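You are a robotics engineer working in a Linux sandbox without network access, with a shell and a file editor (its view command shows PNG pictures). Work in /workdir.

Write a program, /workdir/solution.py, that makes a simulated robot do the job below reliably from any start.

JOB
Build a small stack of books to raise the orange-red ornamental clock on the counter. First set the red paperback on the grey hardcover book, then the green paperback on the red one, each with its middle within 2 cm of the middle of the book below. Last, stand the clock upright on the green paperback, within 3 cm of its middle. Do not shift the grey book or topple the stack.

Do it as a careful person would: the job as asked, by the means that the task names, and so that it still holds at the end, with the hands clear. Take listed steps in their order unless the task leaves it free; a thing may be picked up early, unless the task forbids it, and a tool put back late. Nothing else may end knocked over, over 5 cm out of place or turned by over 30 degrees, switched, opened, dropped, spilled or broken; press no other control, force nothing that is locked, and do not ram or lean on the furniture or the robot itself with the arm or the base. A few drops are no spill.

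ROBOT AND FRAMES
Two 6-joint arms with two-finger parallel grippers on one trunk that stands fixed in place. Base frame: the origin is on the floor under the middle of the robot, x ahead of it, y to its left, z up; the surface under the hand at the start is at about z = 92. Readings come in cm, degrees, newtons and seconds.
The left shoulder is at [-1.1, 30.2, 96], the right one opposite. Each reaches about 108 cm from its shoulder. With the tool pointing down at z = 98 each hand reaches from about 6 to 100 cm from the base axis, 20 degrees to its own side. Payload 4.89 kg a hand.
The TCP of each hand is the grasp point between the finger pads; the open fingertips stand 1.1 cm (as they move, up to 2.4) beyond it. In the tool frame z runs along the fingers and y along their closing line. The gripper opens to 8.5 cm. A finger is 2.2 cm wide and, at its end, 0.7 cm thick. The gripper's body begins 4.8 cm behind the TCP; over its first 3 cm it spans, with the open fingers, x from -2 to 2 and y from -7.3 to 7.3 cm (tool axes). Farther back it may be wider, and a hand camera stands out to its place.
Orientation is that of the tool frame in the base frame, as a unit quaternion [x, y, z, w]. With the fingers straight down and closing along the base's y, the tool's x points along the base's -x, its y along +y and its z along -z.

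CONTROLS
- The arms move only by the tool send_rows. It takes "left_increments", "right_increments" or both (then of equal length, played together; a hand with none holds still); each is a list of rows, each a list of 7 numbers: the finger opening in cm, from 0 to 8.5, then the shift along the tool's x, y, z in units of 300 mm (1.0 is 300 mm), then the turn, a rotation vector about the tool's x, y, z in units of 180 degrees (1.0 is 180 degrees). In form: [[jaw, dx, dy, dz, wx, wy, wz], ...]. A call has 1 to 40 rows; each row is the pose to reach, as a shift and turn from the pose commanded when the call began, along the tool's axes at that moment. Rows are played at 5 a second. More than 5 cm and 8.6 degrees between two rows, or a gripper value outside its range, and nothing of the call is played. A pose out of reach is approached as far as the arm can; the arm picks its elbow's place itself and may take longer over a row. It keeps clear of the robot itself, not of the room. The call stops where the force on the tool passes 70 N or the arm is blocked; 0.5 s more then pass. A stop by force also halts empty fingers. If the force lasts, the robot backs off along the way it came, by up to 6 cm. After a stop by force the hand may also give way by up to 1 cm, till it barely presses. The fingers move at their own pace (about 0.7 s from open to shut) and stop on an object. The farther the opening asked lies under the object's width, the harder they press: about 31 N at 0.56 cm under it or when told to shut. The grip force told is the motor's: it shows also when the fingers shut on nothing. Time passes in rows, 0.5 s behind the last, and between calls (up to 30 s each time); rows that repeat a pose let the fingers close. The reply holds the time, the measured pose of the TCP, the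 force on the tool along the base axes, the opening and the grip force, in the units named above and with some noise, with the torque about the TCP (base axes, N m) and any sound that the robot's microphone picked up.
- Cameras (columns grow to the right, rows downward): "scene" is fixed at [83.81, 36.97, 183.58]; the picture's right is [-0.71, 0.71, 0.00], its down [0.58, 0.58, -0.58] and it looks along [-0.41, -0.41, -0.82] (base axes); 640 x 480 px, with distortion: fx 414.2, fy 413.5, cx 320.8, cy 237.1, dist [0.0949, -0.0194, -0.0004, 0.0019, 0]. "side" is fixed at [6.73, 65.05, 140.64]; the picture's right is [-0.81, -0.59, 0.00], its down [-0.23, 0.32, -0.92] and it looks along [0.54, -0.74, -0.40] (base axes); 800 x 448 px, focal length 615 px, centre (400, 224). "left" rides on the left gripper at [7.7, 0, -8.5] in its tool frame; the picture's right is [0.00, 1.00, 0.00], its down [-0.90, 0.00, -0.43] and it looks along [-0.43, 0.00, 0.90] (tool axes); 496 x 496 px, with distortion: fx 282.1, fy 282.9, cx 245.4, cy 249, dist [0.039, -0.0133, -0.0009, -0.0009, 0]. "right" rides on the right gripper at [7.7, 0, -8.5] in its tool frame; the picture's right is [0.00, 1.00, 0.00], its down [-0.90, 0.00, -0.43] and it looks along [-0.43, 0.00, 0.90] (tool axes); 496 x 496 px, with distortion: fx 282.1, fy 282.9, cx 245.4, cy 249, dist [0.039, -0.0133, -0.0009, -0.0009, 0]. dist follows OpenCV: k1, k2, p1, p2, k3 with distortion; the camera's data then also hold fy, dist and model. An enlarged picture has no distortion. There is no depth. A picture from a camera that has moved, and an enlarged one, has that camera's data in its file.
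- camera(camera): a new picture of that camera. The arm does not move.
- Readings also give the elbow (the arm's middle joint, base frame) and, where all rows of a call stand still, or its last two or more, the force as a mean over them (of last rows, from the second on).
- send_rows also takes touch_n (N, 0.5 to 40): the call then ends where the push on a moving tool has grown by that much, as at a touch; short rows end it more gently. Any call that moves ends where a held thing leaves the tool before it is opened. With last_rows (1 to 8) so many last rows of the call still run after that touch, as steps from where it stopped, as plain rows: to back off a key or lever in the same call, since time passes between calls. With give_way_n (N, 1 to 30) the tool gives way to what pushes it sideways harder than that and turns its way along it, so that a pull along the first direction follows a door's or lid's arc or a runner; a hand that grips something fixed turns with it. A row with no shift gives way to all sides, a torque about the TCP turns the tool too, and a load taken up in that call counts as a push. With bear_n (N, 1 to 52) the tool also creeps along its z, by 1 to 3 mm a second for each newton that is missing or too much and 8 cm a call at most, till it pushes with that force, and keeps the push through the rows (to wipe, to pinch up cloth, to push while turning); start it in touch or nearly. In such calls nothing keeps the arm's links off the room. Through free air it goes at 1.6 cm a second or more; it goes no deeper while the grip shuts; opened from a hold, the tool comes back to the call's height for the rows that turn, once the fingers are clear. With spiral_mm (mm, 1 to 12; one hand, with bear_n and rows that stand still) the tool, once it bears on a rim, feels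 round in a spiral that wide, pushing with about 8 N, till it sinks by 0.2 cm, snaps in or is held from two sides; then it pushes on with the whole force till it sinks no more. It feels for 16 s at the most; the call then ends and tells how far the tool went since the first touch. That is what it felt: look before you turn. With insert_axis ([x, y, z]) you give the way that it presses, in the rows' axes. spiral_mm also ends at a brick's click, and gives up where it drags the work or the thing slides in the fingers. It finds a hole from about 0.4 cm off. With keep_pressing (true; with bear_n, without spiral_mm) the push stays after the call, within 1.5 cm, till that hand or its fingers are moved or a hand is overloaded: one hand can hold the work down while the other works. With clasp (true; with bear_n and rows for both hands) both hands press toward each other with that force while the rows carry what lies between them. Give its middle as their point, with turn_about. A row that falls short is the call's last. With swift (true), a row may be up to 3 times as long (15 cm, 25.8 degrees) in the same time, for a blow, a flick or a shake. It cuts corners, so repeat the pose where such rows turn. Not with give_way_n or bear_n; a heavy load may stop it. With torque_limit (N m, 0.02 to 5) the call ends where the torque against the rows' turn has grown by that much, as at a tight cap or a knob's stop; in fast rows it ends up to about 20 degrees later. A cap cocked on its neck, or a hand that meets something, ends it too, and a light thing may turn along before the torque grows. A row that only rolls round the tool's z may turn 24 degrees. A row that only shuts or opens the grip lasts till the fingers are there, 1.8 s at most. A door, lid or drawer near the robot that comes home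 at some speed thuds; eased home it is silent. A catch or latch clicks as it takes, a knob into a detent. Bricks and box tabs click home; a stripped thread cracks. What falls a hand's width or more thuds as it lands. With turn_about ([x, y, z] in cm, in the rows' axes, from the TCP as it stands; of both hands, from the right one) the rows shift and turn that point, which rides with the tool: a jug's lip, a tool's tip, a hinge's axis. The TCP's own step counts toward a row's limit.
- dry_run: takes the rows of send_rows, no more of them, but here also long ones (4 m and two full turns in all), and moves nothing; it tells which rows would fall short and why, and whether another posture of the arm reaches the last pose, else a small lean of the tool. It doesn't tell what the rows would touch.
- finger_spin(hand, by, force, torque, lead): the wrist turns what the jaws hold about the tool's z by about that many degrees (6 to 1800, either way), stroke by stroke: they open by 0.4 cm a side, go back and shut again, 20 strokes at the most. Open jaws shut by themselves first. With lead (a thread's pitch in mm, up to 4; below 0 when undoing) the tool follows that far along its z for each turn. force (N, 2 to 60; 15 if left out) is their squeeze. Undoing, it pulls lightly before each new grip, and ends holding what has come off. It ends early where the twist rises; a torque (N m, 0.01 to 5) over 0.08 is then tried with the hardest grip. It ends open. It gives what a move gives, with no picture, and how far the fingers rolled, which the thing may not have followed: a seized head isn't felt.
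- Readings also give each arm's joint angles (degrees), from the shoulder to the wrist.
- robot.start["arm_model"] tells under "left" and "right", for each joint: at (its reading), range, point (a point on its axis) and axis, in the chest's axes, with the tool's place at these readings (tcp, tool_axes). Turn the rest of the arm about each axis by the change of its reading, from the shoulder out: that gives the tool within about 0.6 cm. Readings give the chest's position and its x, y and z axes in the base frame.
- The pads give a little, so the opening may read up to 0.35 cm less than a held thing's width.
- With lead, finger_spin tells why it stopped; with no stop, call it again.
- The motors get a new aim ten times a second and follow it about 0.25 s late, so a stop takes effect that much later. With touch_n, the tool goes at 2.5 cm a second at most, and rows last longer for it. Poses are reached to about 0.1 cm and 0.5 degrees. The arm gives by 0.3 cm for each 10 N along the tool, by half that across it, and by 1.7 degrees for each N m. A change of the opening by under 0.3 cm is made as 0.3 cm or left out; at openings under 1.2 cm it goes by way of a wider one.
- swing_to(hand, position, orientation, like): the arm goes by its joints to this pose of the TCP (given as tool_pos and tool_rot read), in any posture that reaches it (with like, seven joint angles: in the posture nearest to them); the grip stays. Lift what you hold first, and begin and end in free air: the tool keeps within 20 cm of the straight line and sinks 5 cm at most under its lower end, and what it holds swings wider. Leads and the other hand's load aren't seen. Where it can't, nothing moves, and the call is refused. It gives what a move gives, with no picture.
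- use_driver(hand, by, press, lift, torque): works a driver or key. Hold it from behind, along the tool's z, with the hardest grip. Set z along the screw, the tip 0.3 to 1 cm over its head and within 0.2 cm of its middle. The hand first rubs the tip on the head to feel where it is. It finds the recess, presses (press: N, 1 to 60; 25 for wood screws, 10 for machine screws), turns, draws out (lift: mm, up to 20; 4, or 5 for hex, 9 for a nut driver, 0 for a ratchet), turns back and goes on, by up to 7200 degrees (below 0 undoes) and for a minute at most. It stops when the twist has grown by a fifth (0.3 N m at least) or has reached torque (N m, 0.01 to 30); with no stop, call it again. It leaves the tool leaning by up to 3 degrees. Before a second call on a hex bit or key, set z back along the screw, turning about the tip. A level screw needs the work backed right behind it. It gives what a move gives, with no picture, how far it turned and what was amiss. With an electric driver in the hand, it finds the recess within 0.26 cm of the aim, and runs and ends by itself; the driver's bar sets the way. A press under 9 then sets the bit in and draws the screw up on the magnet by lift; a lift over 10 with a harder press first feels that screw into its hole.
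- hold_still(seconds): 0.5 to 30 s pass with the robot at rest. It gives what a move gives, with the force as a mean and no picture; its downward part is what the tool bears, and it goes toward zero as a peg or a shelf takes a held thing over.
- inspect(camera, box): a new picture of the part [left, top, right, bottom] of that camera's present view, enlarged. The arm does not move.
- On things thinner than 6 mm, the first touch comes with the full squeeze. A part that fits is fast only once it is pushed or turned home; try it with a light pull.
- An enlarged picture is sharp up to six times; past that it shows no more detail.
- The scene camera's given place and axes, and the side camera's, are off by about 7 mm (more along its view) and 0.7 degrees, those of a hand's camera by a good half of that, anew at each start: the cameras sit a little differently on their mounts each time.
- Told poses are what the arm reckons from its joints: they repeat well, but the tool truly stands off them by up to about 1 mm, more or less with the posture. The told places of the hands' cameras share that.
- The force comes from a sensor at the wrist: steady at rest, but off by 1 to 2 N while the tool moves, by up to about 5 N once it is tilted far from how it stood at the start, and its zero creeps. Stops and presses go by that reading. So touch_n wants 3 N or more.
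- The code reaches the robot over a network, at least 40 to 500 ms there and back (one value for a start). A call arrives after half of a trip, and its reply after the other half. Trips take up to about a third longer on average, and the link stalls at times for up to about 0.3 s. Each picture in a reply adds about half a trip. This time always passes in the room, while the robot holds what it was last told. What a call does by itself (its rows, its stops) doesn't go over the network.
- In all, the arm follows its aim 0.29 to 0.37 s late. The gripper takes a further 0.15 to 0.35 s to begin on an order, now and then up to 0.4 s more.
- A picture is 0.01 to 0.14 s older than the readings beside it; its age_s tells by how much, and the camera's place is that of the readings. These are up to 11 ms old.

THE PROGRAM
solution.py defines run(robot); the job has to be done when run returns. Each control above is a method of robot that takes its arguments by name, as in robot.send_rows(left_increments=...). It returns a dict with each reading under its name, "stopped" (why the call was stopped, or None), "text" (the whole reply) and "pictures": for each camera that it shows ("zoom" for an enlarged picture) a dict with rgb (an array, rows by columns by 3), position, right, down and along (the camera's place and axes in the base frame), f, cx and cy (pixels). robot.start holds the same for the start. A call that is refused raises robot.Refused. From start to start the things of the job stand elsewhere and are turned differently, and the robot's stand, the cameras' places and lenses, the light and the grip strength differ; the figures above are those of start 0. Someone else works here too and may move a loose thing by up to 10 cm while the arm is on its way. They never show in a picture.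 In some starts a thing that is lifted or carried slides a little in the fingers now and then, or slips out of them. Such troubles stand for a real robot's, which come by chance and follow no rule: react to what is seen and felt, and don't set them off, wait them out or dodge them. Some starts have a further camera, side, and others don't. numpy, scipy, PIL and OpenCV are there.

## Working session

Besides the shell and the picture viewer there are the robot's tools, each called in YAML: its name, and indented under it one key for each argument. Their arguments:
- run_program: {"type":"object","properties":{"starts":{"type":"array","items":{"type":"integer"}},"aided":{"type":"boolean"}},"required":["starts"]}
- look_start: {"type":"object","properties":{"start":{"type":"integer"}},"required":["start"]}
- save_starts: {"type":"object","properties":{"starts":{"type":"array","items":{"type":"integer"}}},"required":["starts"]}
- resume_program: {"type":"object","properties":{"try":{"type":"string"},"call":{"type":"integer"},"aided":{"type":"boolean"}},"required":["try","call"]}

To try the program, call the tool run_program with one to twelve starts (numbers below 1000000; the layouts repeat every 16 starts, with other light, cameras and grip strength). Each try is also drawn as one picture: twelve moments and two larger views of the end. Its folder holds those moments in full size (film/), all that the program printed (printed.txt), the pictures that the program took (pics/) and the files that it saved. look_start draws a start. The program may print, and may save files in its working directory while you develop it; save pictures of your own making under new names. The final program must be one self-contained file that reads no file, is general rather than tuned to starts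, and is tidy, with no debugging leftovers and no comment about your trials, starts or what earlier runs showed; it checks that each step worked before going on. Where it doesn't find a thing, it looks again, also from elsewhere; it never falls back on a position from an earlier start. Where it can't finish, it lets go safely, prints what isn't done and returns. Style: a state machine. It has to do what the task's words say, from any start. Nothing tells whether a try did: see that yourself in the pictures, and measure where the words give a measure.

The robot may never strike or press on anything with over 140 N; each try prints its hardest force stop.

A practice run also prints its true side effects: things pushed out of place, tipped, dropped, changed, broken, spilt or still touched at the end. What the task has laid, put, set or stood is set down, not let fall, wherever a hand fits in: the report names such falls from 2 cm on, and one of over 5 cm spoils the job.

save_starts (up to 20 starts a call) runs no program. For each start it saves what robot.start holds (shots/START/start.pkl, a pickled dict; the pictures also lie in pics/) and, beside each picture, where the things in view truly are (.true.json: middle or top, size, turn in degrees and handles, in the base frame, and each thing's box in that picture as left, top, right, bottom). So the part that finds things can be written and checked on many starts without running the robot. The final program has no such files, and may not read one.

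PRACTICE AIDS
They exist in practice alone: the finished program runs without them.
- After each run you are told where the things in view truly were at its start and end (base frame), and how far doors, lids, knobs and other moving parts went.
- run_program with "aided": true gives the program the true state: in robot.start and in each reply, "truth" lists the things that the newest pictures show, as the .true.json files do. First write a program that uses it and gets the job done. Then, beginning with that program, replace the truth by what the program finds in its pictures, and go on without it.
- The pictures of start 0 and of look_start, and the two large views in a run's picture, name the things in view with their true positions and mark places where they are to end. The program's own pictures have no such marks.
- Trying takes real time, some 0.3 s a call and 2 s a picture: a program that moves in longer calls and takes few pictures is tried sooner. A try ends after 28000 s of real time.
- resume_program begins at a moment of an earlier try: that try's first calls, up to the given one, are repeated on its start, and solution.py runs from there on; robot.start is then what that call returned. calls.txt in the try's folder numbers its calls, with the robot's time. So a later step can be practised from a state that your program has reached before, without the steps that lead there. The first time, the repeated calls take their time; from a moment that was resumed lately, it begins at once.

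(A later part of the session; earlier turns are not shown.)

```bash
cd /workdir/dev; cat mk.sh; cat p1_geom.py p2_arm.py p3_vision.py
```

```text
#!/bin/sh
cd /workdir/dev
cat p1_geom.py p2_arm.py p3_vision.py p4_scene.py p5_robot.py p6_grips.py p7_job.py > sol.py
cat sol.py tail_dev.py > soldev.py
if [ "$1" = final ]; then cp sol.py ../solution.py; else cp soldev.py ../solution.py; fi
"""Stack the red and the green paperback on the grey hardcover and stand the clock on top.

Lengths are in cm and angles in degrees; a pose is a 4x4 matrix in the base frame.

The things are found by fitting their outlines to the pictures.  A standing book and the clock
are taken by their thickness with one hand; a lying book is wider than the jaws, so both hands
clasp it.  A state machine looks at the scene after every step and chooses the first step that
is not done yet, which also makes up for things that were moved or have slipped.
"""
import enum
import itertools
import math

import cv2
import numpy as np
from scipy.spatial.transform import Rotation

HANDS = ("left", "right")
AHEAD, LEFT, UP = np.eye(3)
COUNTER = 92.0
OPEN = 8.5
CARRY_GAP = 2.0
CAMERA_PLACE = np.array([7.7, 0.0, -8.5])
CAMERA_AXES = np.column_stack([[0, 1, 0], [-0.90158, 0, -0.43261], [-0.43261, 0, 0.90158]])


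# ------------------------------------------------------------------------------------ geometry

def unit(v):
    v = np.asarray(v, float)
    return v / np.maximum(np.linalg.norm(v, axis=-1, keepdims=True), 1e-9)


def level(v):
    """The horizontal part of a vector."""
    return np.asarray(v, float) * [1, 1, 0]


def sin(degrees):
    return np.sin(np.radians(degrees))


def cos(degrees):
    return np.cos(np.radians(degrees))


def angle(a, b):
    return math.degrees(math.acos(np.clip(unit(a) @ unit(b), -1, 1)))


def turn(axis, degrees):
    return Rotation.from_rotvec(unit(axis) * math.radians(degrees)).as_matrix()


def axes(z, y):
    """The rotation whose z axis is z and whose y axis is nearest to y."""
    z = unit(z)
    y = unit(y - z * (y @ z))
    return np.column_stack([np.cross(y, z), y, z])


def pose(place, rotation):
    result = np.eye(4)
    result[:3, :3] = rotation
    result[:3, 3] = place
    return result


def moved(start, shift):
    return pose(start[:3, 3] + shift, start[:3, :3])


def turned(start, rotation, about):
    return pose(about + rotation @ (start[:3, 3] - about), rotation @ start[:3, :3])


def to_base(frame, points):
    return points @ frame[:3, :3].T + frame[:3, 3]


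def to_frame(frame, points):
    return (points - frame[:3, 3]) @ frame[:3, :3]


def apart(a, b):
    """Distance and angle between two poses."""
    trace = np.sum(a[:3, :3] * b[:3, :3])
    return (float(np.linalg.norm(a[:3, 3] - b[:3, 3])),
            math.degrees(math.acos(np.clip((trace - 1) / 2, -1, 1))))


def between(a, b, count):
    """Evenly spaced poses from a to b, without a."""
    share = np.arange(1, count + 1)[:, None] / count
    vector = Rotation.from_matrix(a[:3, :3].T @ b[:3, :3]).as_rotvec()
    poses = np.tile(np.eye(4), (count, 1, 1))
    poses[:, :3, :3] = a[:3, :3] @ Rotation.from_rotvec(share * vector).as_matrix()
    poses[:, :3, 3] = a[:3, 3] + share * (b[:3, 3] - a[:3, 3])
    return poses


def line(waypoints, step=2.0, swing=5.0):
    """Poses along straight lines through the waypoints, without the first one."""
    parts = []
    for a, b in zip(waypoints, waypoints[1:]):
        distance, rotation = apart(a, b)
        parts.append(between(a, b, max(1, math.ceil(distance / step), math.ceil(rotation / swing))))
    return np.concatenate(parts)


def lines(starts, goals, step=2.0):
    """Straight paths of equal length for one or both hands."""
    gaps = [apart(starts[hand], goal) for hand, goal in goals.items()]
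    count = max(1, *(math.ceil(max(distance / step, rotation / 5)) for distance, rotation in gaps))
    return {hand: between(starts[hand], goal, count) for hand, goal in goals.items()}


def ball_gaps(a, b):
    """For each row, the least gap between two sets of balls given as (centres, radii)."""
    squares = (np.sum(a[0] ** 2, -1)[:, :, None] + np.sum(b[0] ** 2, -1)[:, None]
               - 2 * a[0] @ b[0].transpose(0, 2, 1))
    return (np.sqrt(np.maximum(squares, 0)) - a[1][:, None] - b[1]).min((1, 2))


def box_distance(frame, half, points):
    """Signed distance of points from a box."""
    beyond = np.abs(to_frame(frame, points)) - half
    return np.linalg.norm(np.maximum(beyond, 0), axis=-1) + np.minimum(beyond.max(-1), 0)


def fingertip(opening):
    """How far the fingertips stand beyond the TCP."""
    return float(np.interp(opening, [0, 3, 5, 6.5, OPEN], [2.4, 2.35, 2.1, 1.8, 1.1]))


def camera_pose(eye, target, roll):
    """The tool pose at which its camera looks from eye at target, rolled about that line."""
    along = unit(target - eye)
    right = turn(along, roll) @ unit(np.cross(along, UP))
    rotation = np.column_stack([right, np.cross(along, right), along]) @ CAMERA_AXES.T
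    return pose(eye - rotation @ CAMERA_PLACE, rotation)


# ---------------------------------------------------------------------------------------- arms

class Arm:
    """Kinematics of one arm (elbow up, wrist down) and its body as a set of balls."""

    TURNING = [0, 1, 3, 4, 5, 6]
    WRIST, FORE, UPPER = 21, 32, 41  # the first ball of each of these parts

    def __init__(self, hand, start):
        model = start["arm_model"][hand]
        points = np.array(model["point"]) + start["chest position"]
        tcp = np.array(model["tcp"]) + start["chest position"]
        joint_axes = np.array(model["axis"])
        self.side = 1.0 if hand == "left" else -1.0
        self.limits = np.array(model["range"], float)[self.TURNING]
        self.base = points[0]
        inward = -self.side * joint_axes[1]
        self.shoulder = (points[1] - self.base) @ inward
        self.elbow = (points[3] - self.base) @ inward
        self.offset = (points[5] - self.base) @ inward
        self.upper = np.linalg.norm(np.cross(points[3] - points[1], inward))
        self.fore = np.linalg.norm(np.cross(points[4] - points[3], inward))
        self.wrist = abs((points[6] - points[5]) @ joint_axes[5])
        self.tool = abs((tcp - points[5]) @ joint_axes[6])

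    def _plane(self, heading):
        zero = np.zeros_like(heading)
        out = np.stack([cos(heading), sin(heading), zero], -1)
        return out, self.side * np.stack([sin(heading), -cos(heading), zero], -1)

    def _chain(self, joints):
        q = [joints[:, [i]] for i in range(6)]
        out, inward = self._plane(-self.side * joints[:, 0])
        elbow = self.base + self.upper * (sin(q[1]) * out + cos(q[1]) * UP)
        wrist = elbow + self.fore * (sin(q[1] + q[2]) * out + cos(q[1] + q[2]) * UP)
        pitch = q[1] + q[2] - q[3]
        link = cos(pitch) * out - sin(pitch) * UP
        z = -(cos(pitch) * UP + sin(pitch) * out) * sin(q[4]) + inward * cos(q[4])
        x = -link * cos(q[5]) + self.side * np.cross(z, link) * sin(q[5])
        tool = np.tile(np.eye(4), (len(joints), 1, 1))
        tool[:, :3, :3] = np.stack([x, np.cross(z, x), z], -1)
        tool[:, :3, 3] = wrist + self.offset * inward + self.wrist * link + self.tool * z
        return inward, elbow, wrist, link, tool

    def poses(self, joints):
        return self._chain(np.atleast_2d(joints))[-1]

    def joints(self, poses):
        """Joint angles for tool poses; nan where a pose is not comfortably in reach."""
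        poses = np.asarray(poses).reshape(-1, 4, 4)
        x, z = poses[:, :3, 0], poses[:, :3, 2]
        centre = poses[:, :3, 3] - self.tool * z - self.base
        with np.errstate(invalid="ignore"):
            aside = np.arcsin(self.offset / np.hypot(centre[:, 0], centre[:, 1]))
            heading = np.degrees(np.arctan2(centre[:, 1], centre[:, 0]) + self.side * aside)
            out, inward = self._plane(heading)
            yaw = np.degrees(np.arccos(np.sum(z * inward, -1)))
            pitch = np.degrees(np.arctan2(-np.sum(z * out, -1), -z[:, 2]))
            link = cos(pitch)[:, None] * out - sin(pitch)[:, None] * UP
            wrist = centre - self.wrist * link
            far, high = np.sum(wrist * out, -1), wrist[:, 2]
            elbow = np.degrees(np.arccos((far ** 2 + high ** 2 - self.upper ** 2 - self.fore ** 2)
                                         / (2 * self.upper * self.fore)))
            lean = np.degrees(np.arctan2(far, high) - np.arctan2(
                self.fore * sin(elbow), self.upper + self.fore * cos(elbow)))
            roll = np.degrees(np.arctan2(self.side * np.sum(x * np.cross(z, link), -1),
                                         -np.sum(x * link, -1)))
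            joints = np.stack([-self.side * heading, lean, elbow, lean + elbow - pitch, yaw, roll], -1)
            fine = (np.all((joints > self.limits[:, 0] + 4) & (joints < self.limits[:, 1] - 4), -1)
                    & (elbow > 14) & (np.abs(yaw - 90) < 68) & (np.degrees(aside) < 50))
        joints[~fine] = np.nan
        return joints

    def follow(self, poses):
        """Joint angles along a path, or None if the arm cannot follow it in one sweep."""
        joints = self.joints(poses)
        if np.isnan(joints).any() or (len(joints) > 1 and np.abs(np.diff(joints, axis=0)).max() > 30):
            return None
        return joints

    @staticmethod
    def gripper(opening):
        """Balls (x, y, z, radius) in the tool frame; the first twelve are the fingers."""
        tip, pad = fingertip(opening), opening / 2
        balls = [(x, s * (pad + 0.35), tip - back, 0.55)
                 for s in (-1, 1) for x in (-0.55, 0.55) for back in (0.55, 1.7, 2.9)]
        for s in (-1, 1):
            balls += [(0, s * (pad + 1.5), tip - 5.3, 1.7), (0, s * (4.3 + 0.13 * opening), -7.5, 1.9)]
        return np.array(balls + [(0, 0, -7.4, 2.6), (0, 0, -11, 4.0), (-3, 0, -10, 2.4),
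                                 (8.2, 0, -9.6, 2.2), (5.5, 0, -11.5, 2.0)])

    def balls(self, joints, opening):
        """Centres (pose, ball, 3) and radii of the body: the gripper first, the shoulder last."""
        inward, elbow, wrist, link, tool = self._chain(np.atleast_2d(joints))
        gripper = self.gripper(opening)
        centres = [np.einsum("nij,bj->nbi", tool[:, :3, :3], gripper[:, :3]) + tool[:, None, :3, 3]]
        radii = [gripper[:, 3]]
        bend = wrist + self.offset * inward
        head = bend + self.wrist * link
        shoulder = self.base + self.shoulder * inward
        limbs = [(head + 10 * tool[:, :3, 2], head - 2 * tool[:, :3, 2], 4.2, 4),
                 (head, bend - link, 4.2, 3),
                 (bend, wrist - inward, 4.3, 4),
                 (wrist + self.elbow * inward, elbow + self.elbow * inward, 4.2, 9),
                 (elbow + 3 * inward, elbow + (self.shoulder + 1) * inward, 6.0, 3),
                 (elbow + self.shoulder * inward, shoulder, 5.5, 8),
                 (shoulder, self.base + 0 * inward, 6.3, 3)]
        for a, b, radius, count in limbs:
            centres.append(a[:, None] + np.linspace(0, 1, count)[:, None] * (b - a)[:, None])
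            radii.append(np.full(count, radius))
        return np.concatenate(centres, 1), np.concatenate(radii)


# -------------------------------------------------------------------------------------- shapes

class Shape:
    """A slab: x runs along its height, y along its width and z through its thickness."""

    def __init__(self, size, tint, faces, spacing, tiers=None):
        """tiers: height and width of the boxes on its foot that enclose it, if not just one."""
        self.half = np.array(size) / 2
        self.boxes = [np.array([height, width, size[2]]) / 2 for height, width in tiers or [size[:2]]]
        self.tint = tint
        self.faces = [np.array(corners, float) for corners, _ in faces]
        self.tinted = np.array([tinted for _, tinted in faces])
        spans = np.array([np.cross(f, np.roll(f, -1, 0)).sum(0) / 2 for f in self.faces])
        self.areas, self.normals = np.linalg.norm(spans, axis=1), unit(spans)
        self.middles = np.array([f.mean(0) for f in self.faces])
        self.vertices = np.concatenate(self.faces)
        self.ends = np.cumsum([0] + [len(f) for f in self.faces])
        self.corners = self.half * np.array(list(itertools.product((-1, 1), repeat=3)))
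        lattice = np.array(list(itertools.product(*(np.linspace(-1, 1, 2 + int(h / 1.3)) for h in self.half))))
        self.shell = self.half * lattice[np.abs(lattice).max(1) == 1]
        points, runs, owners = [], [], []
        for index, face in enumerate(self.faces):
            for a, b in zip(face, np.roll(face, -1, 0)):
                count = max(1, round(np.linalg.norm(b - a) / spacing))
                points += [a + (b - a) * (i + 0.5) / count for i in range(count)]
                runs += [(b - a) / count] * count
                owners += [index] * count
        self.points, self.runs, self.owners = np.array(points), np.array(runs), np.array(owners)

    def distance(self, frame, points):
        """Signed distance of points from the shape."""
        return np.min([box_distance(moved(frame, (box[0] - self.half[0]) * frame[:3, 0]), box, points)
                       for box in self.boxes], 0)

    def bottom(self, frame):
        return to_base(frame, self.corners)[:, 2].min()

    def top(self, frame):
        return to_base(frame, self.corners)[:, 2].max()


def prism(outline, back, front):
    """Front, back and side faces over a counter-clockwise outline."""
    sides = [[(*a, back), (*b, back), (*b, front), (*a, front)]
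             for a, b in zip(outline, outline[1:] + outline[:1])]
    return [[(*p, front) for p in outline], [(*p, back) for p in outline[::-1]]] + sides


def book_shape(size, tint):
    """The covers, the spine (at -y) and the tail (at -x) carry the tint, the other edges do not."""
    x, y, z = np.array(size) / 2
    faces = prism([(-x, -y), (x, -y), (x, y), (-x, y)], -z, z)
    return Shape(size, tint, [(f, bool(tint) and i not in (3, 4)) for i, f in enumerate(faces)], 1.8 if tint else 2.6)


def clock_shape():
    """The scalloped case with its white dial, which faces +z."""
    side = [(17.3, 1.3), (17.0, 2.4), (15.5, 3.5), (14.6, 4.7), (13.1, 5.0), (12.0, 5.8), (10.9, 5.4),
            (9.8, 5.8), (8.5, 5.0), (7.1, 4.8), (6.4, 3.8), (4.7, 3.9), (4.0, 6.0), (1.8, 5.4),
            (0.0, 6.0), (0.0, 3.2), (0.8, 1.9)]
    outline = [(18.2, 0.0)] + side + [(height, -width) for height, width in side[::-1]]
    faces = prism([(height - 9.3, width) for height, width in outline], -2.0, 1.9)
    dial = [(1.65 + 3.6 * cos(a), 3.6 * sin(a), 2.2) for a in range(0, 360, 20)]
    return Shape((18.6, 12.6, 4.8), "red", [(f, True) for f in faces] + [(dial, False)], 2.2,
                 [(12.8, 12.6), (15.2, 10.0), (17.0, 7.0), (18.6, 3.6)])


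SHAPES = {"green": book_shape((17.5, 11.0, 3.0), "green"),
          "red": book_shape((17.5, 11.0, 3.4), "red"),
          "clock": clock_shape(),
          "grey": book_shape((23.5, 16.0, 3.2), None)}


# -------------------------------------------------------------------------------------- seeing
< truncated lines 336-371 >
    def ray(self, pixel):
        matrix = np.array([[self.focal[0], 0, self.centre[0]], [0, self.focal[1], self.centre[1]], [0, 0, 1]])
        x, y = cv2.undistortPoints(np.array([[pixel]], float), matrix, self.dist)[0, 0]
        return unit(self.axes @ [x, y, 1])

    def scale(self, point):
        """Pixels to the cm at a point."""
        return self.focal[0] / max((point - self.place) @ self.axes[:, 2], 5.0)

    def doubt(self, point):
        """How far, in cm at a point, the camera's mounting may put it off."""
        return math.hypot(self.error[0], self.error[1] * np.linalg.norm(point - self.place))

    def sees(self, points, others):
        """Which points are in the picture and hidden neither by the robot nor by the other things."""
        pixels = self.project(points)
        rays = points - self.place
        seen = np.all((pixels > 3) & (pixels < self.size - 4), -1) & (rays @ self.axes[:, 2] > 2)
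        length = np.linalg.norm(rays, axis=1, keepdims=True)
        along = (rays / length) @ self.balls.T
        miss = np.sum(self.balls ** 2, 1) - along ** 2
        seen &= ~np.any((along > 0) & (along < length + 0.5) & (miss < (self.radii + 0.35) ** 2), 1)
        for name, frame in others.items():
            origin, local = to_frame(frame, self.place), rays @ frame[:3, :3] + 1e-9
            a, b = (-SHAPES[name].half - origin) / local, (SHAPES[name].half - origin) / local
            enter, leave = np.minimum(a, b).max(1), np.maximum(a, b).min(1)
            seen &= ~((enter < leave) & (enter > 0) & (enter < 1 - 0.8 / length[:, 0]))
        return seen


def sample(image, pixels):
    flat = pixels.reshape(len(pixels), -1, 2).astype(np.float32)
    values = cv2.remap(image, flat[..., 0], flat[..., 1], cv2.INTER_LINEAR, borderMode=cv2.BORDER_REPLICATE)
    return values.reshape(pixels.shape[:-1] + image.shape[2:])


def outline(shape, frame, view, others):
    """Where a view should show edges of a shape.

    Gives their points, pixels, runs and normals in the picture, and whether each is a border
    of the tint; the normal then points out of the tinted area.
    """
    eye = to_frame(frame, view.place)
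    facing = np.sum(shape.normals * (eye - shape.middles), 1) > 0
    vertices = view.project(to_base(frame, shape.vertices))
    origin = np.maximum(vertices.min(0), 0) - 5
    extent = np.minimum(vertices.max(0), view.size) + 5 - origin
    if extent.min() < 12:
        return None
    labels = np.zeros((2 * extent[::-1]).astype(int), np.uint8)
    drawn = np.round(32 * (vertices - origin)).astype(np.int32)
    for i in np.flatnonzero(facing):
        cv2.fillPoly(labels, [drawn[shape.ends[i]:shape.ends[i + 1]]], 1 if shape.tinted[i] else int(i) + 2, shift=4)
    chosen = facing[shape.owners]
    points = to_base(frame, shape.points[chosen])
    pixels = view.project(points)
    runs = view.project(points + shape.runs[chosen] @ frame[:3, :3].T / 2) - pixels
    normals = unit(runs[:, ::-1] * [1, -1])
    sides = []
    for step in (-1.5, 1.5):
        cell = np.clip(np.round(2 * (pixels + step * normals - origin)).astype(int), 0,
                       np.array(labels.shape[::-1]) - 1)
        sides.append(labels[cell[:, 1], cell[:, 0]])
    border = (sides[0] == 1) != (sides[1] == 1)
    normals[sides[1] == 1] *= -1
    keep = (sides[0] != sides[1]) & (np.linalg.norm(runs, axis=1) > 0.5) & view.sees(points, others)
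    if keep.sum() < 4:
        return None
    return points[keep], pixels[keep], runs[keep], normals[keep], border[keep]


def edge_strength(shape, view, pixels, runs, normals, border, steps):
    """Strength, from 0 to 1, of the expected kind of edge at each step along the normals."""
    along = np.linspace(-0.8, 0.8, 5)[:, None] * runs[:, None, None]
    middle = pixels[:, None, None] + steps[:, None, None] * normals[:, None, None] + along
    across = max(1.0, steps[1] - steps[0]) * normals[:, None, None]
    change = sample(view.tones, middle + across) - sample(view.tones, middle - across)
    contrast = np.linalg.norm(change.mean(2), axis=-1)
    strength = contrast / (contrast + 0.06)
    if shape.tint:
        tint = view.tints[shape.tint]
        fall = (sample(tint, middle - across) - sample(tint, middle + across)).mean(2)
        strength = np.where(border[:, None], np.maximum(fall, 0) / (np.abs(fall) + 0.25), strength)
    return strength


def find_edges(shape, view, edges, shift, reach):
    """Offset in pixels and strength of the best edge within reach pixels of each expected one."""
    _, pixels, runs, normals, border = edges
    steps = np.linspace(-reach, reach, 2 * min(math.ceil(reach), 14) + 1)
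    strength = edge_strength(shape, view, pixels + shift, runs, normals, border, steps)
    inner = strength[:, 1:-1]
    peaks = inner * (inner >= strength[:, :-2]) * (inner >= strength[:, 2:])
    best = np.argmax(peaks * np.exp(-0.7 * (steps[1:-1] / reach) ** 2), 1)
    rows = np.arange(len(best))
    before, at, after = (strength[rows, best + i] for i in range(3))
    nudge = np.clip((after - before) / np.maximum(2 * (2 * at - before - after), 1e-6), -0.5, 0.5)
    return steps[best + 1] + nudge * (steps[1] - steps[0]), peaks[rows, best]


class Fit:
    """A shape's pose fitted to the edges in some views, and how well it agrees with them."""

    RESTING = (50, 50, 1e-3, 1e-3, 1e-3, 200)
    FREE = (50, 50, 20, 40, 40, 200)
    HELD = (2, 2, 0.1, 1, 1, 15)

    def __init__(self, name, frame, views, others, reach=2.5, freedom=RESTING, freedom_axes=None):
        """freedom: how far, in cm and degrees, the pose may move along and about freedom_axes."""
        self.shape, self.frame, self.views, self.others = SHAPES[name], frame, views, others
        self.basis = np.eye(3) if freedom_axes is None else freedom_axes
        self.spread = np.array(freedom, float) * np.repeat([1, math.pi / 180], 3)
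        self.change, self.doubt = np.zeros(6 + 2 * len(views)), 10.0
        while reach > 0.5:
            self._improve(reach)
            reach *= 0.65
        self._improve(0.5)
        self._improve(0.4)
        self._judge()

    def _edges(self):
        for i, view in enumerate(self.views):
            edges = outline(self.shape, self.frame, view, self.others)
            if edges:
                yield slice(6 + 2 * i, 8 + 2 * i), view, view.scale(self.frame[:3, 3]), edges

    def _improve(self, reach):
        """One robust least-squares step on the pose and on a small shift of each picture."""
        middle = self.frame[:3, 3]
        prior = np.concatenate([self.spread] + [[view.doubt(middle)] * 2 for view in self.views]) ** -2
        slopes, offsets, weights, widths = [], [], [], []
        for shift, view, scale, edges in self._edges():
            points, pixels, _, normals, border = edges
            span = max(3.0, scale * math.hypot(reach, view.doubt(middle) * min(reach, 2.0)))
            offset, strength = find_edges(self.shape, view, edges, scale * self.change[shift], span)
            push = np.stack([np.sum((view.project(points + 0.01 * a) - pixels) * normals, 1) * 100
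                             for a in np.eye(3)], 1)
            slope = np.zeros((len(points), len(prior)))
            slope[:, :3] = push @ self.basis
            slope[:, 3:6] = np.cross(points - middle, push) @ self.basis
            slope[:, shift] = scale * normals
            noise = math.hypot(1.0, 0.12 * scale)
            trust = np.where(border | (self.shape.tint is None), 1.0, 0.4 if reach < 1.2 else 0.05)
            slopes.append(slope)
            offsets.append(offset)
            weights.append(trust * strength ** 2 / noise ** 2)
            widths.append(np.full(len(points), max(noise, 0.3 * span)))
        if not slopes:
            return
        slopes, offsets, weights, widths = map(np.concatenate, (slopes, offsets, weights, widths))
        weight = weights
        for _ in range(4):
            spread = np.linalg.inv(slopes.T @ (weight[:, None] * slopes) + np.diag(prior))
            step = spread @ (slopes.T @ (weight * offsets) - prior * self.change)
            weight = weights / (1 + ((offsets - slopes @ step) / widths) ** 2) ** 2
        self.change += step
        self.doubt = math.sqrt(spread[0, 0] + spread[1, 1])
        rotation = Rotation.from_rotvec(self.basis @ step[3:6]).as_matrix()
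        self.frame = pose(middle + self.basis @ step[:3], rotation @ self.frame[:3, :3])

    def _judge(self):
        """seen: the length of outline in view; quality and merit: how much of it the pictures bear out."""
        hits = self.seen = 0.0
        for shift, view, scale, edges in self._edges():
            _, pixels, runs, normals, border = edges
            slack = math.hypot(1.2, 0.15 * scale)
            offset, strength = find_edges(self.shape, view, edges, scale * self.change[shift], 3 * slack)
            found = np.clip(strength / 0.45, 0, 1) * np.exp(-0.5 * (offset / slack) ** 4)
            if self.shape.tint:
                inside = pixels + scale * self.change[shift] - 2 * slack * normals
                found *= np.where(border, np.clip(2.5 * sample(view.tints[self.shape.tint], inside[:, None])[:, 0], 0, 1), 1)
            length = 2 * np.linalg.norm(runs, axis=1) / scale
            length *= np.where(border | (self.shape.tint is None), 1.0, 0.25)
            astray = np.linalg.norm(self.change[shift]) / view.doubt(self.frame[:3, 3])
            hits += found @ length / (1 + (astray / 4) ** 6)
            self.seen += length.sum()
        self.quality = hits / (self.seen + 4)
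        self.merit = hits / (self.seen + 30)
        self.doubt /= max(self.quality, 0.1) ** 2


def resting_poses(name):
    """The ways a thing can rest on a level top, at the origin."""
    ways = [axes(AHEAD, -LEFT)] + [turn(AHEAD, roll) for roll in (0, 90, 180, 270)]
    return [pose(UP * (np.abs(way[2]) @ SHAPES[name].half), way) for way in ways]


def blobs(view, tint):
    """Ray and solid angle of each patch of a tint, largest first."""
    mask = cv2.morphologyEx((view.tints[tint] > 0.7).astype(np.uint8), cv2.MORPH_OPEN, np.ones((3, 3)))
    count, _, stats, middles = cv2.connectedComponentsWithStats(mask)
    order = sorted(range(1, count), key=lambda i: -stats[i, cv2.CC_STAT_AREA])[:6]
    return [(view.ray(middles[i]), stats[i, cv2.CC_STAT_AREA] / view.focal.prod()) for i in order]


def rough_match(shape, frame, view, others):
    """How well a shape covers a patch of its tint in one view, without fitting."""
    edges = outline(shape, frame, view, others)
    if not edges:
        return 0.0
    _, pixels, runs, normals, border = edges
    scale = view.scale(frame[:3, 3])
    probes = pixels[:, None] + scale * np.array([-1.2, -0.5, 0.7, 1.6])[:, None] * normals[:, None]
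    length = border * 2 * np.linalg.norm(runs, axis=1) / scale
    return float(length @ (sample(view.tints[shape.tint], probes) @ [0.5, 0.5, -0.5, -0.5]) / (length.sum() + 10))


def tinted_guesses(name, views, others, floor, count=7):
    """The poses on a top at the height floor that best explain the patches of a thing's tint."""
    shape, guesses = SHAPES[name], []
    ways = [turned(way, turn(UP, yaw), way[:3, 3]) for way in resting_poses(name) for yaw in range(0, 360, 20)]
    for view in views:
        for ray, size in blobs(view, shape.tint):
            distance = (floor + 5 - view.place[2]) / min(ray[2], -1e-3)
            spot = view.place + distance * ray
            if not (12 < size * distance ** 2 < 700 and 10 < spot[0] < 120 and abs(spot[1]) < 130):
                continue
            tried = []
            for way in ways:
                shown = shape.areas * shape.tinted * np.maximum(-(shape.normals @ way[:3, :3].T) @ ray, 0)
                if not 0.5 < shown.sum() / (size * distance ** 2) < 3:
                    continue
                middle = to_base(way, shown @ shape.middles / shown.sum()) + floor * UP
                frame = moved(way, floor * UP + view.place + ray * (middle[2] - view.place[2]) / ray[2] - middle)
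                tried.append((rough_match(shape, frame, view, others), frame))
            tried.sort(key=lambda guess: -guess[0])
            guesses += [(match + np.mean([rough_match(shape, frame, v, others) for v in views]), frame)
                        for match, frame in tried[:8]]
    chosen = []
    for _, frame in sorted(guesses, key=lambda guess: -guess[0]):
        if all(d > 4 or a > 25 for d, a in (apart(frame, other) for other in chosen)):
            chosen.append(frame)
    return chosen[:count]


def plain_guesses(name, views, others, floor, count=5):
    """The poses of a lying book whose top rectangle shows best in the pictures, seen from above."""
    half, cell = SHAPES[name].half, 0.5
    xs, ys = np.arange(5, 125, cell), np.arange(-80, 80, cell)
    grid = np.stack(np.broadcast_arrays(xs[:, None], ys, floor + 2 * half[2]), -1)
    layers = []
    for view in views:
        coarse = grid[::2, ::2]
        seen = view.sees(coarse.reshape(-1, 3), others).reshape(coarse.shape[:2])
        seen = cv2.erode(cv2.resize(seen.astype(np.float32), grid.shape[1::-1]), np.ones((5, 5)))
        top = cv2.GaussianBlur(sample(view.tones[..., 0].copy(), view.project(grid)), (0, 0), 0.7)
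        layers.append((np.gradient(top), seen))
    cover = sum(seen for _, seen in layers)
    yaws, ridges = np.arange(0, 180, 5), []
    for yaw in yaws:
        kernel = np.zeros((11, 11), np.float32)
        for t in np.linspace(-5, 5, 21):
            kernel[round(5 + t * cos(yaw)), round(5 + t * sin(yaw))] += 1 / 21
        total = 0.1
        for (dx, dy), seen in layers:
            contrast = np.abs(cv2.filter2D((dy * cos(yaw) - dx * sin(yaw)).astype(np.float32), -1, kernel))
            total = total + seen * cv2.dilate(contrast / (contrast + 0.025), np.ones((3, 3)))
        ridges.append(total / (cover + 0.5))
    pad, scores = 40, []

    def stripe(ridge, along, across, length, offset):
        cells = np.round((np.linspace(-1, 1, 9)[:, None] * length * along + offset * across) / cell).astype(int) + pad
        return np.mean([ridge[i:i + len(xs) - 2 * pad, j:j + len(ys) - 2 * pad] for i, j in cells], 0)

    for i, yaw in enumerate(yaws):
        u, v = np.array([cos(yaw), sin(yaw)]), np.array([-sin(yaw), cos(yaw)])
        sides = [stripe(ridge, a, b, length - 2, sign * offset) - stripe(ridge, a, b, length - 4, sign * (offset - 4))
                 for ridge, a, b, length, offset in ((ridges[i], u, v, half[0], half[1]),
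                                                     (ridges[(i + 18) % 36], v, u, half[1], half[0]))
                 for sign in (-1, 1)]
        scores.append(np.mean(sides, 0) + 0.7 * np.min(sides, 0))
    scores, guesses = np.array(scores), []
    for _ in range(count):
        k, i, j = np.unravel_index(np.argmax(scores), scores.shape)
        guesses.append(pose([xs[i + pad], ys[j + pad], floor + half[2]], turn(UP, yaws[k])))
        scores[:, max(i - 3, 0):i + 4, max(j - 3, 0):j + 4] = -1
    return guesses
```

```bash
cd /workdir/dev; sed -n 76,120p p3_vision.py; cat p4_scene.py p5_robot.py
```

```text
# -------------------------------------------------------------------------------------- seeing

class View:
    """One picture with its camera, its colour maps and the robot's body as it stood."""

    def __init__(self, picture, on_hand, balls):
        self.place = np.array(picture["position"], float)
        self.axes = np.column_stack([picture["right"], picture["down"], picture["along"]])
        self.focal = np.array([picture["f"], picture.get("fy", picture["f"])], float)
        self.centre = np.array([picture["cx"], picture["cy"]], float)
        self.dist = np.array(picture.get("dist", np.zeros(5)), float)
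        self.error = (0.35, 0.006) if on_hand else (0.8, 0.014)
        centres, radii = balls
        outside = np.linalg.norm(centres - self.place, axis=1) > radii + 0.3
        self.balls, self.radii = centres[outside] - self.place, radii[outside]
        rgb = cv2.GaussianBlur(np.asarray(picture["rgb"], np.float32)[..., :3], (0, 0), 0.8)
        self.size = np.array(rgb.shape[1::-1])
        log = np.log(rgb + 8)
        cast = (log - log[..., 1:2])[::4, ::4]
        neutral = (np.abs(cast).max(-1) < 0.2) & (rgb[::4, ::4, 1] > 70)
        if neutral.any():
            log -= np.median(cast[neutral], 0)
        red, green, blue = cv2.split(log)
        self.tones = cv2.merge([green, 1.5 * (red - green), 1.5 * (blue - green)])
        self.tints = {"red": np.clip((red - np.maximum(green, blue) - 0.1) / 0.45, 0, 1),
                      "green": np.clip((np.minimum(green - red, 2 * (green - blue)) - 0.08) / 0.3, 0, 1)}

    def project(self, points):
        local = (points - self.place) @ self.axes
        flat = np.clip(local[..., :2] / np.maximum(local[..., 2:], 0.1), -1.6, 1.6)
        x, y = flat[..., 0], flat[..., 1]
        k1, k2, p1, p2, k3 = self.dist
        r = x * x + y * y
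        scale = 1 + r * (k1 + r * (k2 + r * k3))
        bent = np.stack([x * scale + 2 * p1 * x * y + p2 * (r + 2 * x * x),
                         y * scale + p1 * (r + 2 * y * y) + 2 * p2 * x * y], -1)
        return bent * self.focal + self.centre

    def ray(self, pixel):
        matrix = np.array([[self.focal[0], 0, self.centre[0]], [0, self.focal[1], self.centre[1]], [0, 0, 1]])
        x, y = cv2.undistortPoints(np.array([[pixel]], float), matrix, self.dist)[0, 0]
        return unit(self.axes @ [x, y, 1])

    def scale(self, point):
        """Pixels to the cm at a point."""


# --------------------------------------------------------------------------------------- scene

def slant(frame):
    """How far a thing is from resting squarely on one of its faces."""
    return math.degrees(math.acos(min(1.0, np.abs(frame[2, :3]).max())))


def squared(name, frame, floor):
    """The nearest pose in which a thing rests squarely on a top at the height floor."""
    index = np.abs(frame[2, :3]).argmax()
    upward = frame[:3, index] * np.sign(frame[2, index])
    rotation = turn(np.cross(upward, UP), angle(upward, UP)) @ frame[:3, :3]
    return pose(level(frame[:3, 3]) + (floor + SHAPES[name].half[index]) * UP, rotation)


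def lies_flat(frame):
    return abs(frame[2, 2]) > cos(5)


class Scene:
    """Where the things are, as far as the pictures tell."""

    SURE, FOUND = 0.75, 0.52

    def __init__(self):
        self.frames, self.doubts = {}, {}

    def others(self, *names):
        return {other: frame for other, frame in self.frames.items() if other not in names}

    def covers(self, upper, lower):
        """Whether one thing is, at least in part, over another."""
        points = to_base(self.frames[upper], 0.9 * SHAPES[upper].points)
        frame = self.frames[lower]
        sunk = level(points) + frame[2, 3] * UP
        return bool(np.any((SHAPES[lower].distance(frame, sunk) < 0)
                           & (points[:, 2] > SHAPES[lower].top(frame) - 0.5))) and lies_flat(frame)

    def loads(self, name):
        return [other for other in self.others(name) if self.covers(other, name)]

    def offset(self, name, below):
        """How far a thing's middle is from that of the book it rests on; inf if it does not."""
        if name not in self.frames or below not in self.frames:
            return math.inf
        frame, under = self.frames[name], self.frames[below]
        right_way_up = frame[2, 0] > cos(5) if name == "clock" else lies_flat(frame)
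        if not (right_way_up and lies_flat(under)
                and abs(SHAPES[name].bottom(frame) - SHAPES[below].top(under)) < 1):
            return math.inf
        return float(np.linalg.norm(level(frame[:3, 3] - under[:3, 3])))

    def put(self, name, frame, doubt=10.0):
        """Note where a thing should be after the robot has handled it."""
        self.frames[name], self.doubts[name] = frame, doubt

    def check_held(self, name, frame, across, views):
        """Correct the pose of a held thing, which can only have slid across the squeeze."""
        self.put(name, frame, 0.6)
        fit = Fit(name, frame, views, self.others(name), 2.5, Fit.HELD,
                  axes(frame[:3, :3] @ across, frame[:3, :3] @ np.ones(3)))
        if fit.quality > self.FOUND:
            self._accept(name, fit)

    def update(self, views, held=None):
        """Confirm each thing where it was, from the top down, and search for those that are missing."""
        for name in sorted(self.others(held), key=lambda name: -self.frames[name][2, 3]):
            freedom = Fit.RESTING if slant(self.frames[name]) < 1 else Fit.FREE
            fit = Fit(name, self.frames[name], views, self.others(name), 2.0, freedom)
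            covered = any(load != held for load in self.loads(name))
            if fit.seen < 20 or (covered and fit.quality < self.FOUND):
                continue
            if not covered and fit.quality < self.SURE:
                fit = self._search(name, views, [fit], held)
            if fit:
                self._accept(name, fit)
            else:
                del self.frames[name]
        while True:
            found = {}
            for name in SHAPES:
                fit = None if name in self.frames else self._search(name, views, [], held)
                if fit and fit.quality > self.SURE:
                    self._accept(name, fit)
                elif fit:
                    found[name] = fit
            found = {name: fit for name, fit in found.items() if self._possible(name, fit.frame)}
            if not found:
                return
            self._accept(*max(found.items(), key=lambda item: item[1].merit))

    def _accept(self, name, fit):
        """Take a fit; where it agrees with the pose so far, weigh the two by their doubts."""
        frame, doubt = fit.frame, fit.doubt
        if name in self.frames:
            distance, rotation = apart(self.frames[name], frame)
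            if distance < 2.5 * math.hypot(doubt, self.doubts[name]) and rotation < 6:
                share = round(20 * self.doubts[name] ** 3 / (self.doubts[name] ** 3 + doubt ** 3))
                frame = between(self.frames[name], frame, 20)[share - 1] if share else self.frames[name]
                doubt = min(doubt, self.doubts[name])
        self.frames[name], self.doubts[name] = frame, doubt

    def _floors(self, name, held):
        return [COUNTER] + [SHAPES[other].top(frame) for other, frame in self.others(name).items()
                            if other not in (held, "clock") and name != "grey" and lies_flat(frame)]

    def _possible(self, name, frame):
        """Whether a thing can be there: not inside another, and not in the air."""
        shape = SHAPES[name]
        points = to_base(frame, np.concatenate([shape.points, 0.6 * shape.points, 0.2 * shape.points]))
        gap = min((SHAPES[key].distance(other, points).min() for key, other in self.others(name).items()),
                  default=math.inf)
        return gap > -1.2 and (shape.bottom(frame) < COUNTER + 1.5 or gap < 1.5)

    def _search(self, name, views, fits, held):
        """The best fit of a thing that rests on the counter or on a book, or leans on one; or None."""
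        others, floors = self.others(name), self._floors(name, held)
        guess, reach = (tinted_guesses, 3.0) if SHAPES[name].tint else (plain_guesses, 1.2)
        fits = fits + [Fit(name, frame, views, others, reach)
                       for floor in floors for frame in guess(name, views, others, floor)]
        fits.sort(key=lambda fit: -fit.merit)
        best = next((fit for fit in fits if self._possible(name, fit.frame)), None)
        for start in [] if name == "grey" or (best and best.quality > self.SURE) else fits[:4]:
            fit = Fit(name, start.frame, views, others, 3.0, Fit.FREE)
            bottom, lead = SHAPES[name].bottom(fit.frame), 0.08
            if slant(fit.frame) < 6:
                floor = min(floors, key=lambda floor: abs(floor - bottom))
                fit, lead = Fit(name, squared(name, fit.frame, floor), views, others, 1.5), 0.0
            if self._possible(name, fit.frame) and (not best or fit.merit > best.merit + lead):
                best = fit
        return best if best and best.quality > self.FOUND else None


# --------------------------------------------------------------------------------------- robot

class Setback(Exception):
    """A step did not go as planned."""


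class Body:
    """The robot: its newest readings, its moves and its pictures."""

    def __init__(self, robot):
        self.robot, self.reading = robot, robot.start
        self.arms = {hand: Arm(hand, robot.start) for hand in HANDS}
        self.cameras = list(robot.start["pictures"])
        self.jaws = dict.fromkeys(HANDS, OPEN)

    def tool(self, hand):
        rotation = Rotation.from_quat(self.reading[f"{hand}_tool_rot"]).as_matrix()
        return pose(self.reading[f"{hand}_tool_pos"], rotation)

    def joints(self, hand):
        return np.array(self.reading[f"{hand}_joint angles"])[Arm.TURNING]

    def width(self, hand):
        return self.reading[f"{hand}_grip_width"]

    def force(self, hand):
        return np.array(self.reading[f"{hand}_force"])

    def balls(self, hand):
        centres, radii = self.arms[hand].balls(self.joints(hand), self.width(hand))
        gripper = to_base(self.tool(hand), Arm.gripper(self.width(hand))[:, :3])
        return np.concatenate([gripper, centres[0, len(gripper):]]), radii

    def views(self, pictures):
        balls = [np.concatenate(part) for part in zip(*map(self.balls, HANDS))]
        return [View(picture, camera in HANDS, balls) for camera, picture in pictures.items()]

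    def look(self):
        return self.views({camera: self.robot.camera(camera=camera)["pictures"][camera] for camera in self.cameras})

    def play(self, paths, **options):
        """Move the hands along paths of equal length; gives why they stopped early, or None."""
        for first in range(0, max(map(len, paths.values())), 40):
            rows = {}
            for hand, path in paths.items():
                steps = np.linalg.inv(self.tool(hand)) @ np.asarray(path[first:first + 40])
                rows[f"{hand}_increments"] = np.column_stack([
                    np.full(len(steps), self.jaws[hand]), steps[:, :3, 3] / 30,
                    Rotation.from_matrix(steps[:, :3, :3]).as_rotvec() / math.pi]).tolist()
            self.reading = self.robot.send_rows(**rows, **options)
            if self.reading["stopped"]:
                return self.reading["stopped"]
        return None

    def move(self, goals, step=2.0, **options):
        """Move the hands together along straight lines."""
        return self.play(lines({hand: self.tool(hand) for hand in goals}, goals, step), **options)

    def set_jaws(self, hand, opening):
        self.jaws[hand] = opening
        self.play({hand: [self.tool(hand)] * 3})

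    def shortfall(self, goals):
        return max(apart(self.tool(hand), goal)[0] for hand, goal in goals.items())


class Room:
    """Ways for the arms that keep clear of the counter, the things and each other."""

    def __init__(self, body, scene):
        self.body, self.scene = body, scene

    def joints(self, paths):
        return {hand: self.body.arms[hand].joints(path) for hand, path in paths.items()}

    def gaps(self, paths, opening, spared=(), held=None, alone=False):
        """For each row of some paths of joint angles, the least gap to the things and the idle arm.

        It is -inf where a pose is out of reach or the arms would meet the counter or themselves.
        The spared things may be touched; held has the poses of the first one while it is carried.
        """
        arms, things = self.body.arms, self.scene.others(*spared)
        moving, fine = [], True
        for hand, joints in paths.items():
            centres, radii = arms[hand].balls(np.nan_to_num(joints), opening)
            fine = (fine & ~np.isnan(joints[:, 0])
                    & ((centres[:, :Arm.UPPER, 2] - radii[:Arm.UPPER]).min(1) > COUNTER + 0.2)
                    & (ball_gaps((centres[:, :Arm.WRIST], radii[:Arm.WRIST]),
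                                 (centres[:, Arm.FORE:], radii[Arm.FORE:])) > 1))
            moving.append((centres, radii))
        if len(moving) == 2:
            fine &= ball_gaps(*moving) > 1.5
        gaps = [np.full(len(fine), 10.0)]
        if held is not None:
            points = np.einsum("nij,bj->nbi", held[:, :3, :3], SHAPES[spared[0]].shell) + held[:, None, :3, 3]
            moving.append((points, np.zeros(points.shape[1])))
            gaps.append(points[..., 2].min(1) - COUNTER)
        for centres, radii in moving:
            gaps += [(SHAPES[name].distance(frame, centres) - radii).min(1) for name, frame in things.items()]
            for hand in HANDS:
                if hand not in paths and not alone:
                    idle, sizes = self.body.balls(hand)
                    gaps.append(ball_gaps((centres, radii), (idle[None], sizes)) - 1)
        return np.where(fine, np.min(gaps, 0), -math.inf)

    def strain(self, paths, opening, spared):
        """A cost for working along paths: tight gaps, awkward joints, reaching past the things."""
        joints = {hand: self.body.arms[hand].follow(path) for hand, path in paths.items()}
        if any(angles is None for angles in joints.values()):
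            return math.inf
        gap = self.gaps(joints, opening, spared, alone=True).min()
        if gap < 0.45:
            return math.inf
        farthest = max(to_base(frame, SHAPES[name].corners)[:, 0].max() for name, frame in self.scene.frames.items())
        cost = 12 * max(0.0, 2.5 - gap)
        for hand, angles in joints.items():
            centres, radii = self.body.arms[hand].balls(angles, opening)
            cost += 2 * max(0.0, (centres[..., 0] + radii).max() - farthest)
            cost += 0.6 * max(0.0, 35 - angles[:, 2].min()) + 0.4 * max(0.0, np.abs(angles[:, 4] - 90).max() - 45)
        return cost

    def swing(self, starts, goals):
        """The largest turn of a joint between two sets of tool poses."""
        turns = [np.diff(self.body.arms[hand].joints([starts[hand], goal]), axis=0) for hand, goal in goals.items()]
        return np.nan_to_num(np.abs(turns), nan=360).max()

    def free_way(self, hand, goal, opening):
        """The cheapest safe path of an empty hand to a pose, or None."""
        arm, here = self.body.arms[hand], self.body.tool(hand)
        ends = np.array([self.body.joints(hand), arm.joints(goal)[0]])
        if np.isnan(ends).any():
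            return None
        inward = [unit(level(arm.base - end[:3, 3])) for end in (here, goal)]
        best, way = math.inf, None
        for rise, pull in ((0, 0), (5, 0), (10, 0), (8, 10), (18, 0), (16, 16), (26, 12)):
            raised = [arm.joints(moved(end, rise * UP + pull * back))[0] for end, back in zip((here, goal), inward)]
            for stops in ([raised[:1], raised[1:], raised] if rise else [[]]):
                joints = np.array([ends[0], *stops, ends[1]])
                if np.isnan(joints).any():
                    continue
                joints = np.concatenate([ends[:1]] + [np.linspace(a, b, 2 + int(np.abs(b - a).max() / 4))[1:]
                                                      for a, b in zip(joints, joints[1:])])
                gaps = self.gaps({hand: joints}, max(opening, self.body.width(hand)))
                cost = len(joints) + 3 * np.sum(np.maximum(4 - gaps[1:], 0) ** 2)
                if gaps[1:].min() > max(-1.0, min(1.0, gaps[0] - 0.3)) and cost < best:
                    best, way = cost, line([here, *arm.poses(joints)[1:-1], goal], 4, 7.5)
        return way

    def carrying_way(self, name, grip, goal, alone=False):
        """Cost and poses of a low, clear path for a held thing; inf and None if there is none."""
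        start = self.scene.frames[name]
        direct = line([start, goal], 1.5, 4)
        aside = unit(np.cross(UP, goal[:3, 3] - start[:3, 3]))
        rises, best, way = np.arange(0.0, 26.0), math.inf, None
        for detour in (0, 10, -10, 20, -20):
            middle = moved(direct[len(direct) // 2], detour * aside)
            poses = np.concatenate([[start], line([start, middle, goal], 1.5, 4) if detour else direct])
            grid = np.tile(poses, (len(rises), 1, 1))
            grid[:, 2, 3] += np.repeat(rises, len(poses))
            gaps = self.gaps(self.joints(grip.at(grid)), grip.width, [name], grid, alone).reshape(len(rises), -1)
            if not np.all(np.any(gaps > CARRY_GAP, 0)):
                continue
            index = np.arange(len(poses))
            needed = rises[np.argmax(gaps > CARRY_GAP, 0)]
            rise = np.max(needed - 1.5 * np.maximum(np.abs(index[:, None] - index) - 1, 0), 1)
            poses[:, 2, 3] += rise
            path = np.concatenate([[start], poses, [goal]])
            cost = len(path) + 2 * rise.max()
            if cost < best and all(self.body.arms[hand].follow(tools) is not None for hand, tools in grip.at(path).items()):
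                best, way = cost, path
            if best < len(direct) + 20:
                break
        return best, way

    def sliding_way(self, name, goal):
        """The poses of a book that slides straight to goal, or None if it would push something."""
        poses = np.concatenate([[self.scene.frames[name]], line([self.scene.frames[name], goal], 0.5, 2)])
        points = np.einsum("nij,bj->nbi", poses[:, :3, :3], SHAPES[name].shell) + poses[:, None, :3, 3]
        gaps = np.array([SHAPES[other].distance(frame, points).min(1) for other, frame in self.scene.others(name).items()])
        return poses if np.all(gaps > np.minimum(gaps[:, :1] - 0.2, 1.0)) else None

    def lookout(self, hand, target, offset):
        """The handiest tool pose whose camera looks at a target from about that offset, or None."""
        poses = np.array([camera_pose(target + turn(UP, swing) @ offset, target, roll)
                          for swing in (0, 20, -20) for roll in range(90, 271, 30)])
        joints = self.body.arms[hand].joints(poses)
        costs = (np.abs(joints - self.body.joints(hand)).max(1) + np.abs(joints[:, 4] - 90)
                 + np.repeat([0, 60, 60], len(poses) // 3))
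        costs[self.gaps({hand: joints}, OPEN, alone=True) < 4] = math.inf
        return poses[costs.argmin()] if np.isfinite(costs).any() else None
```

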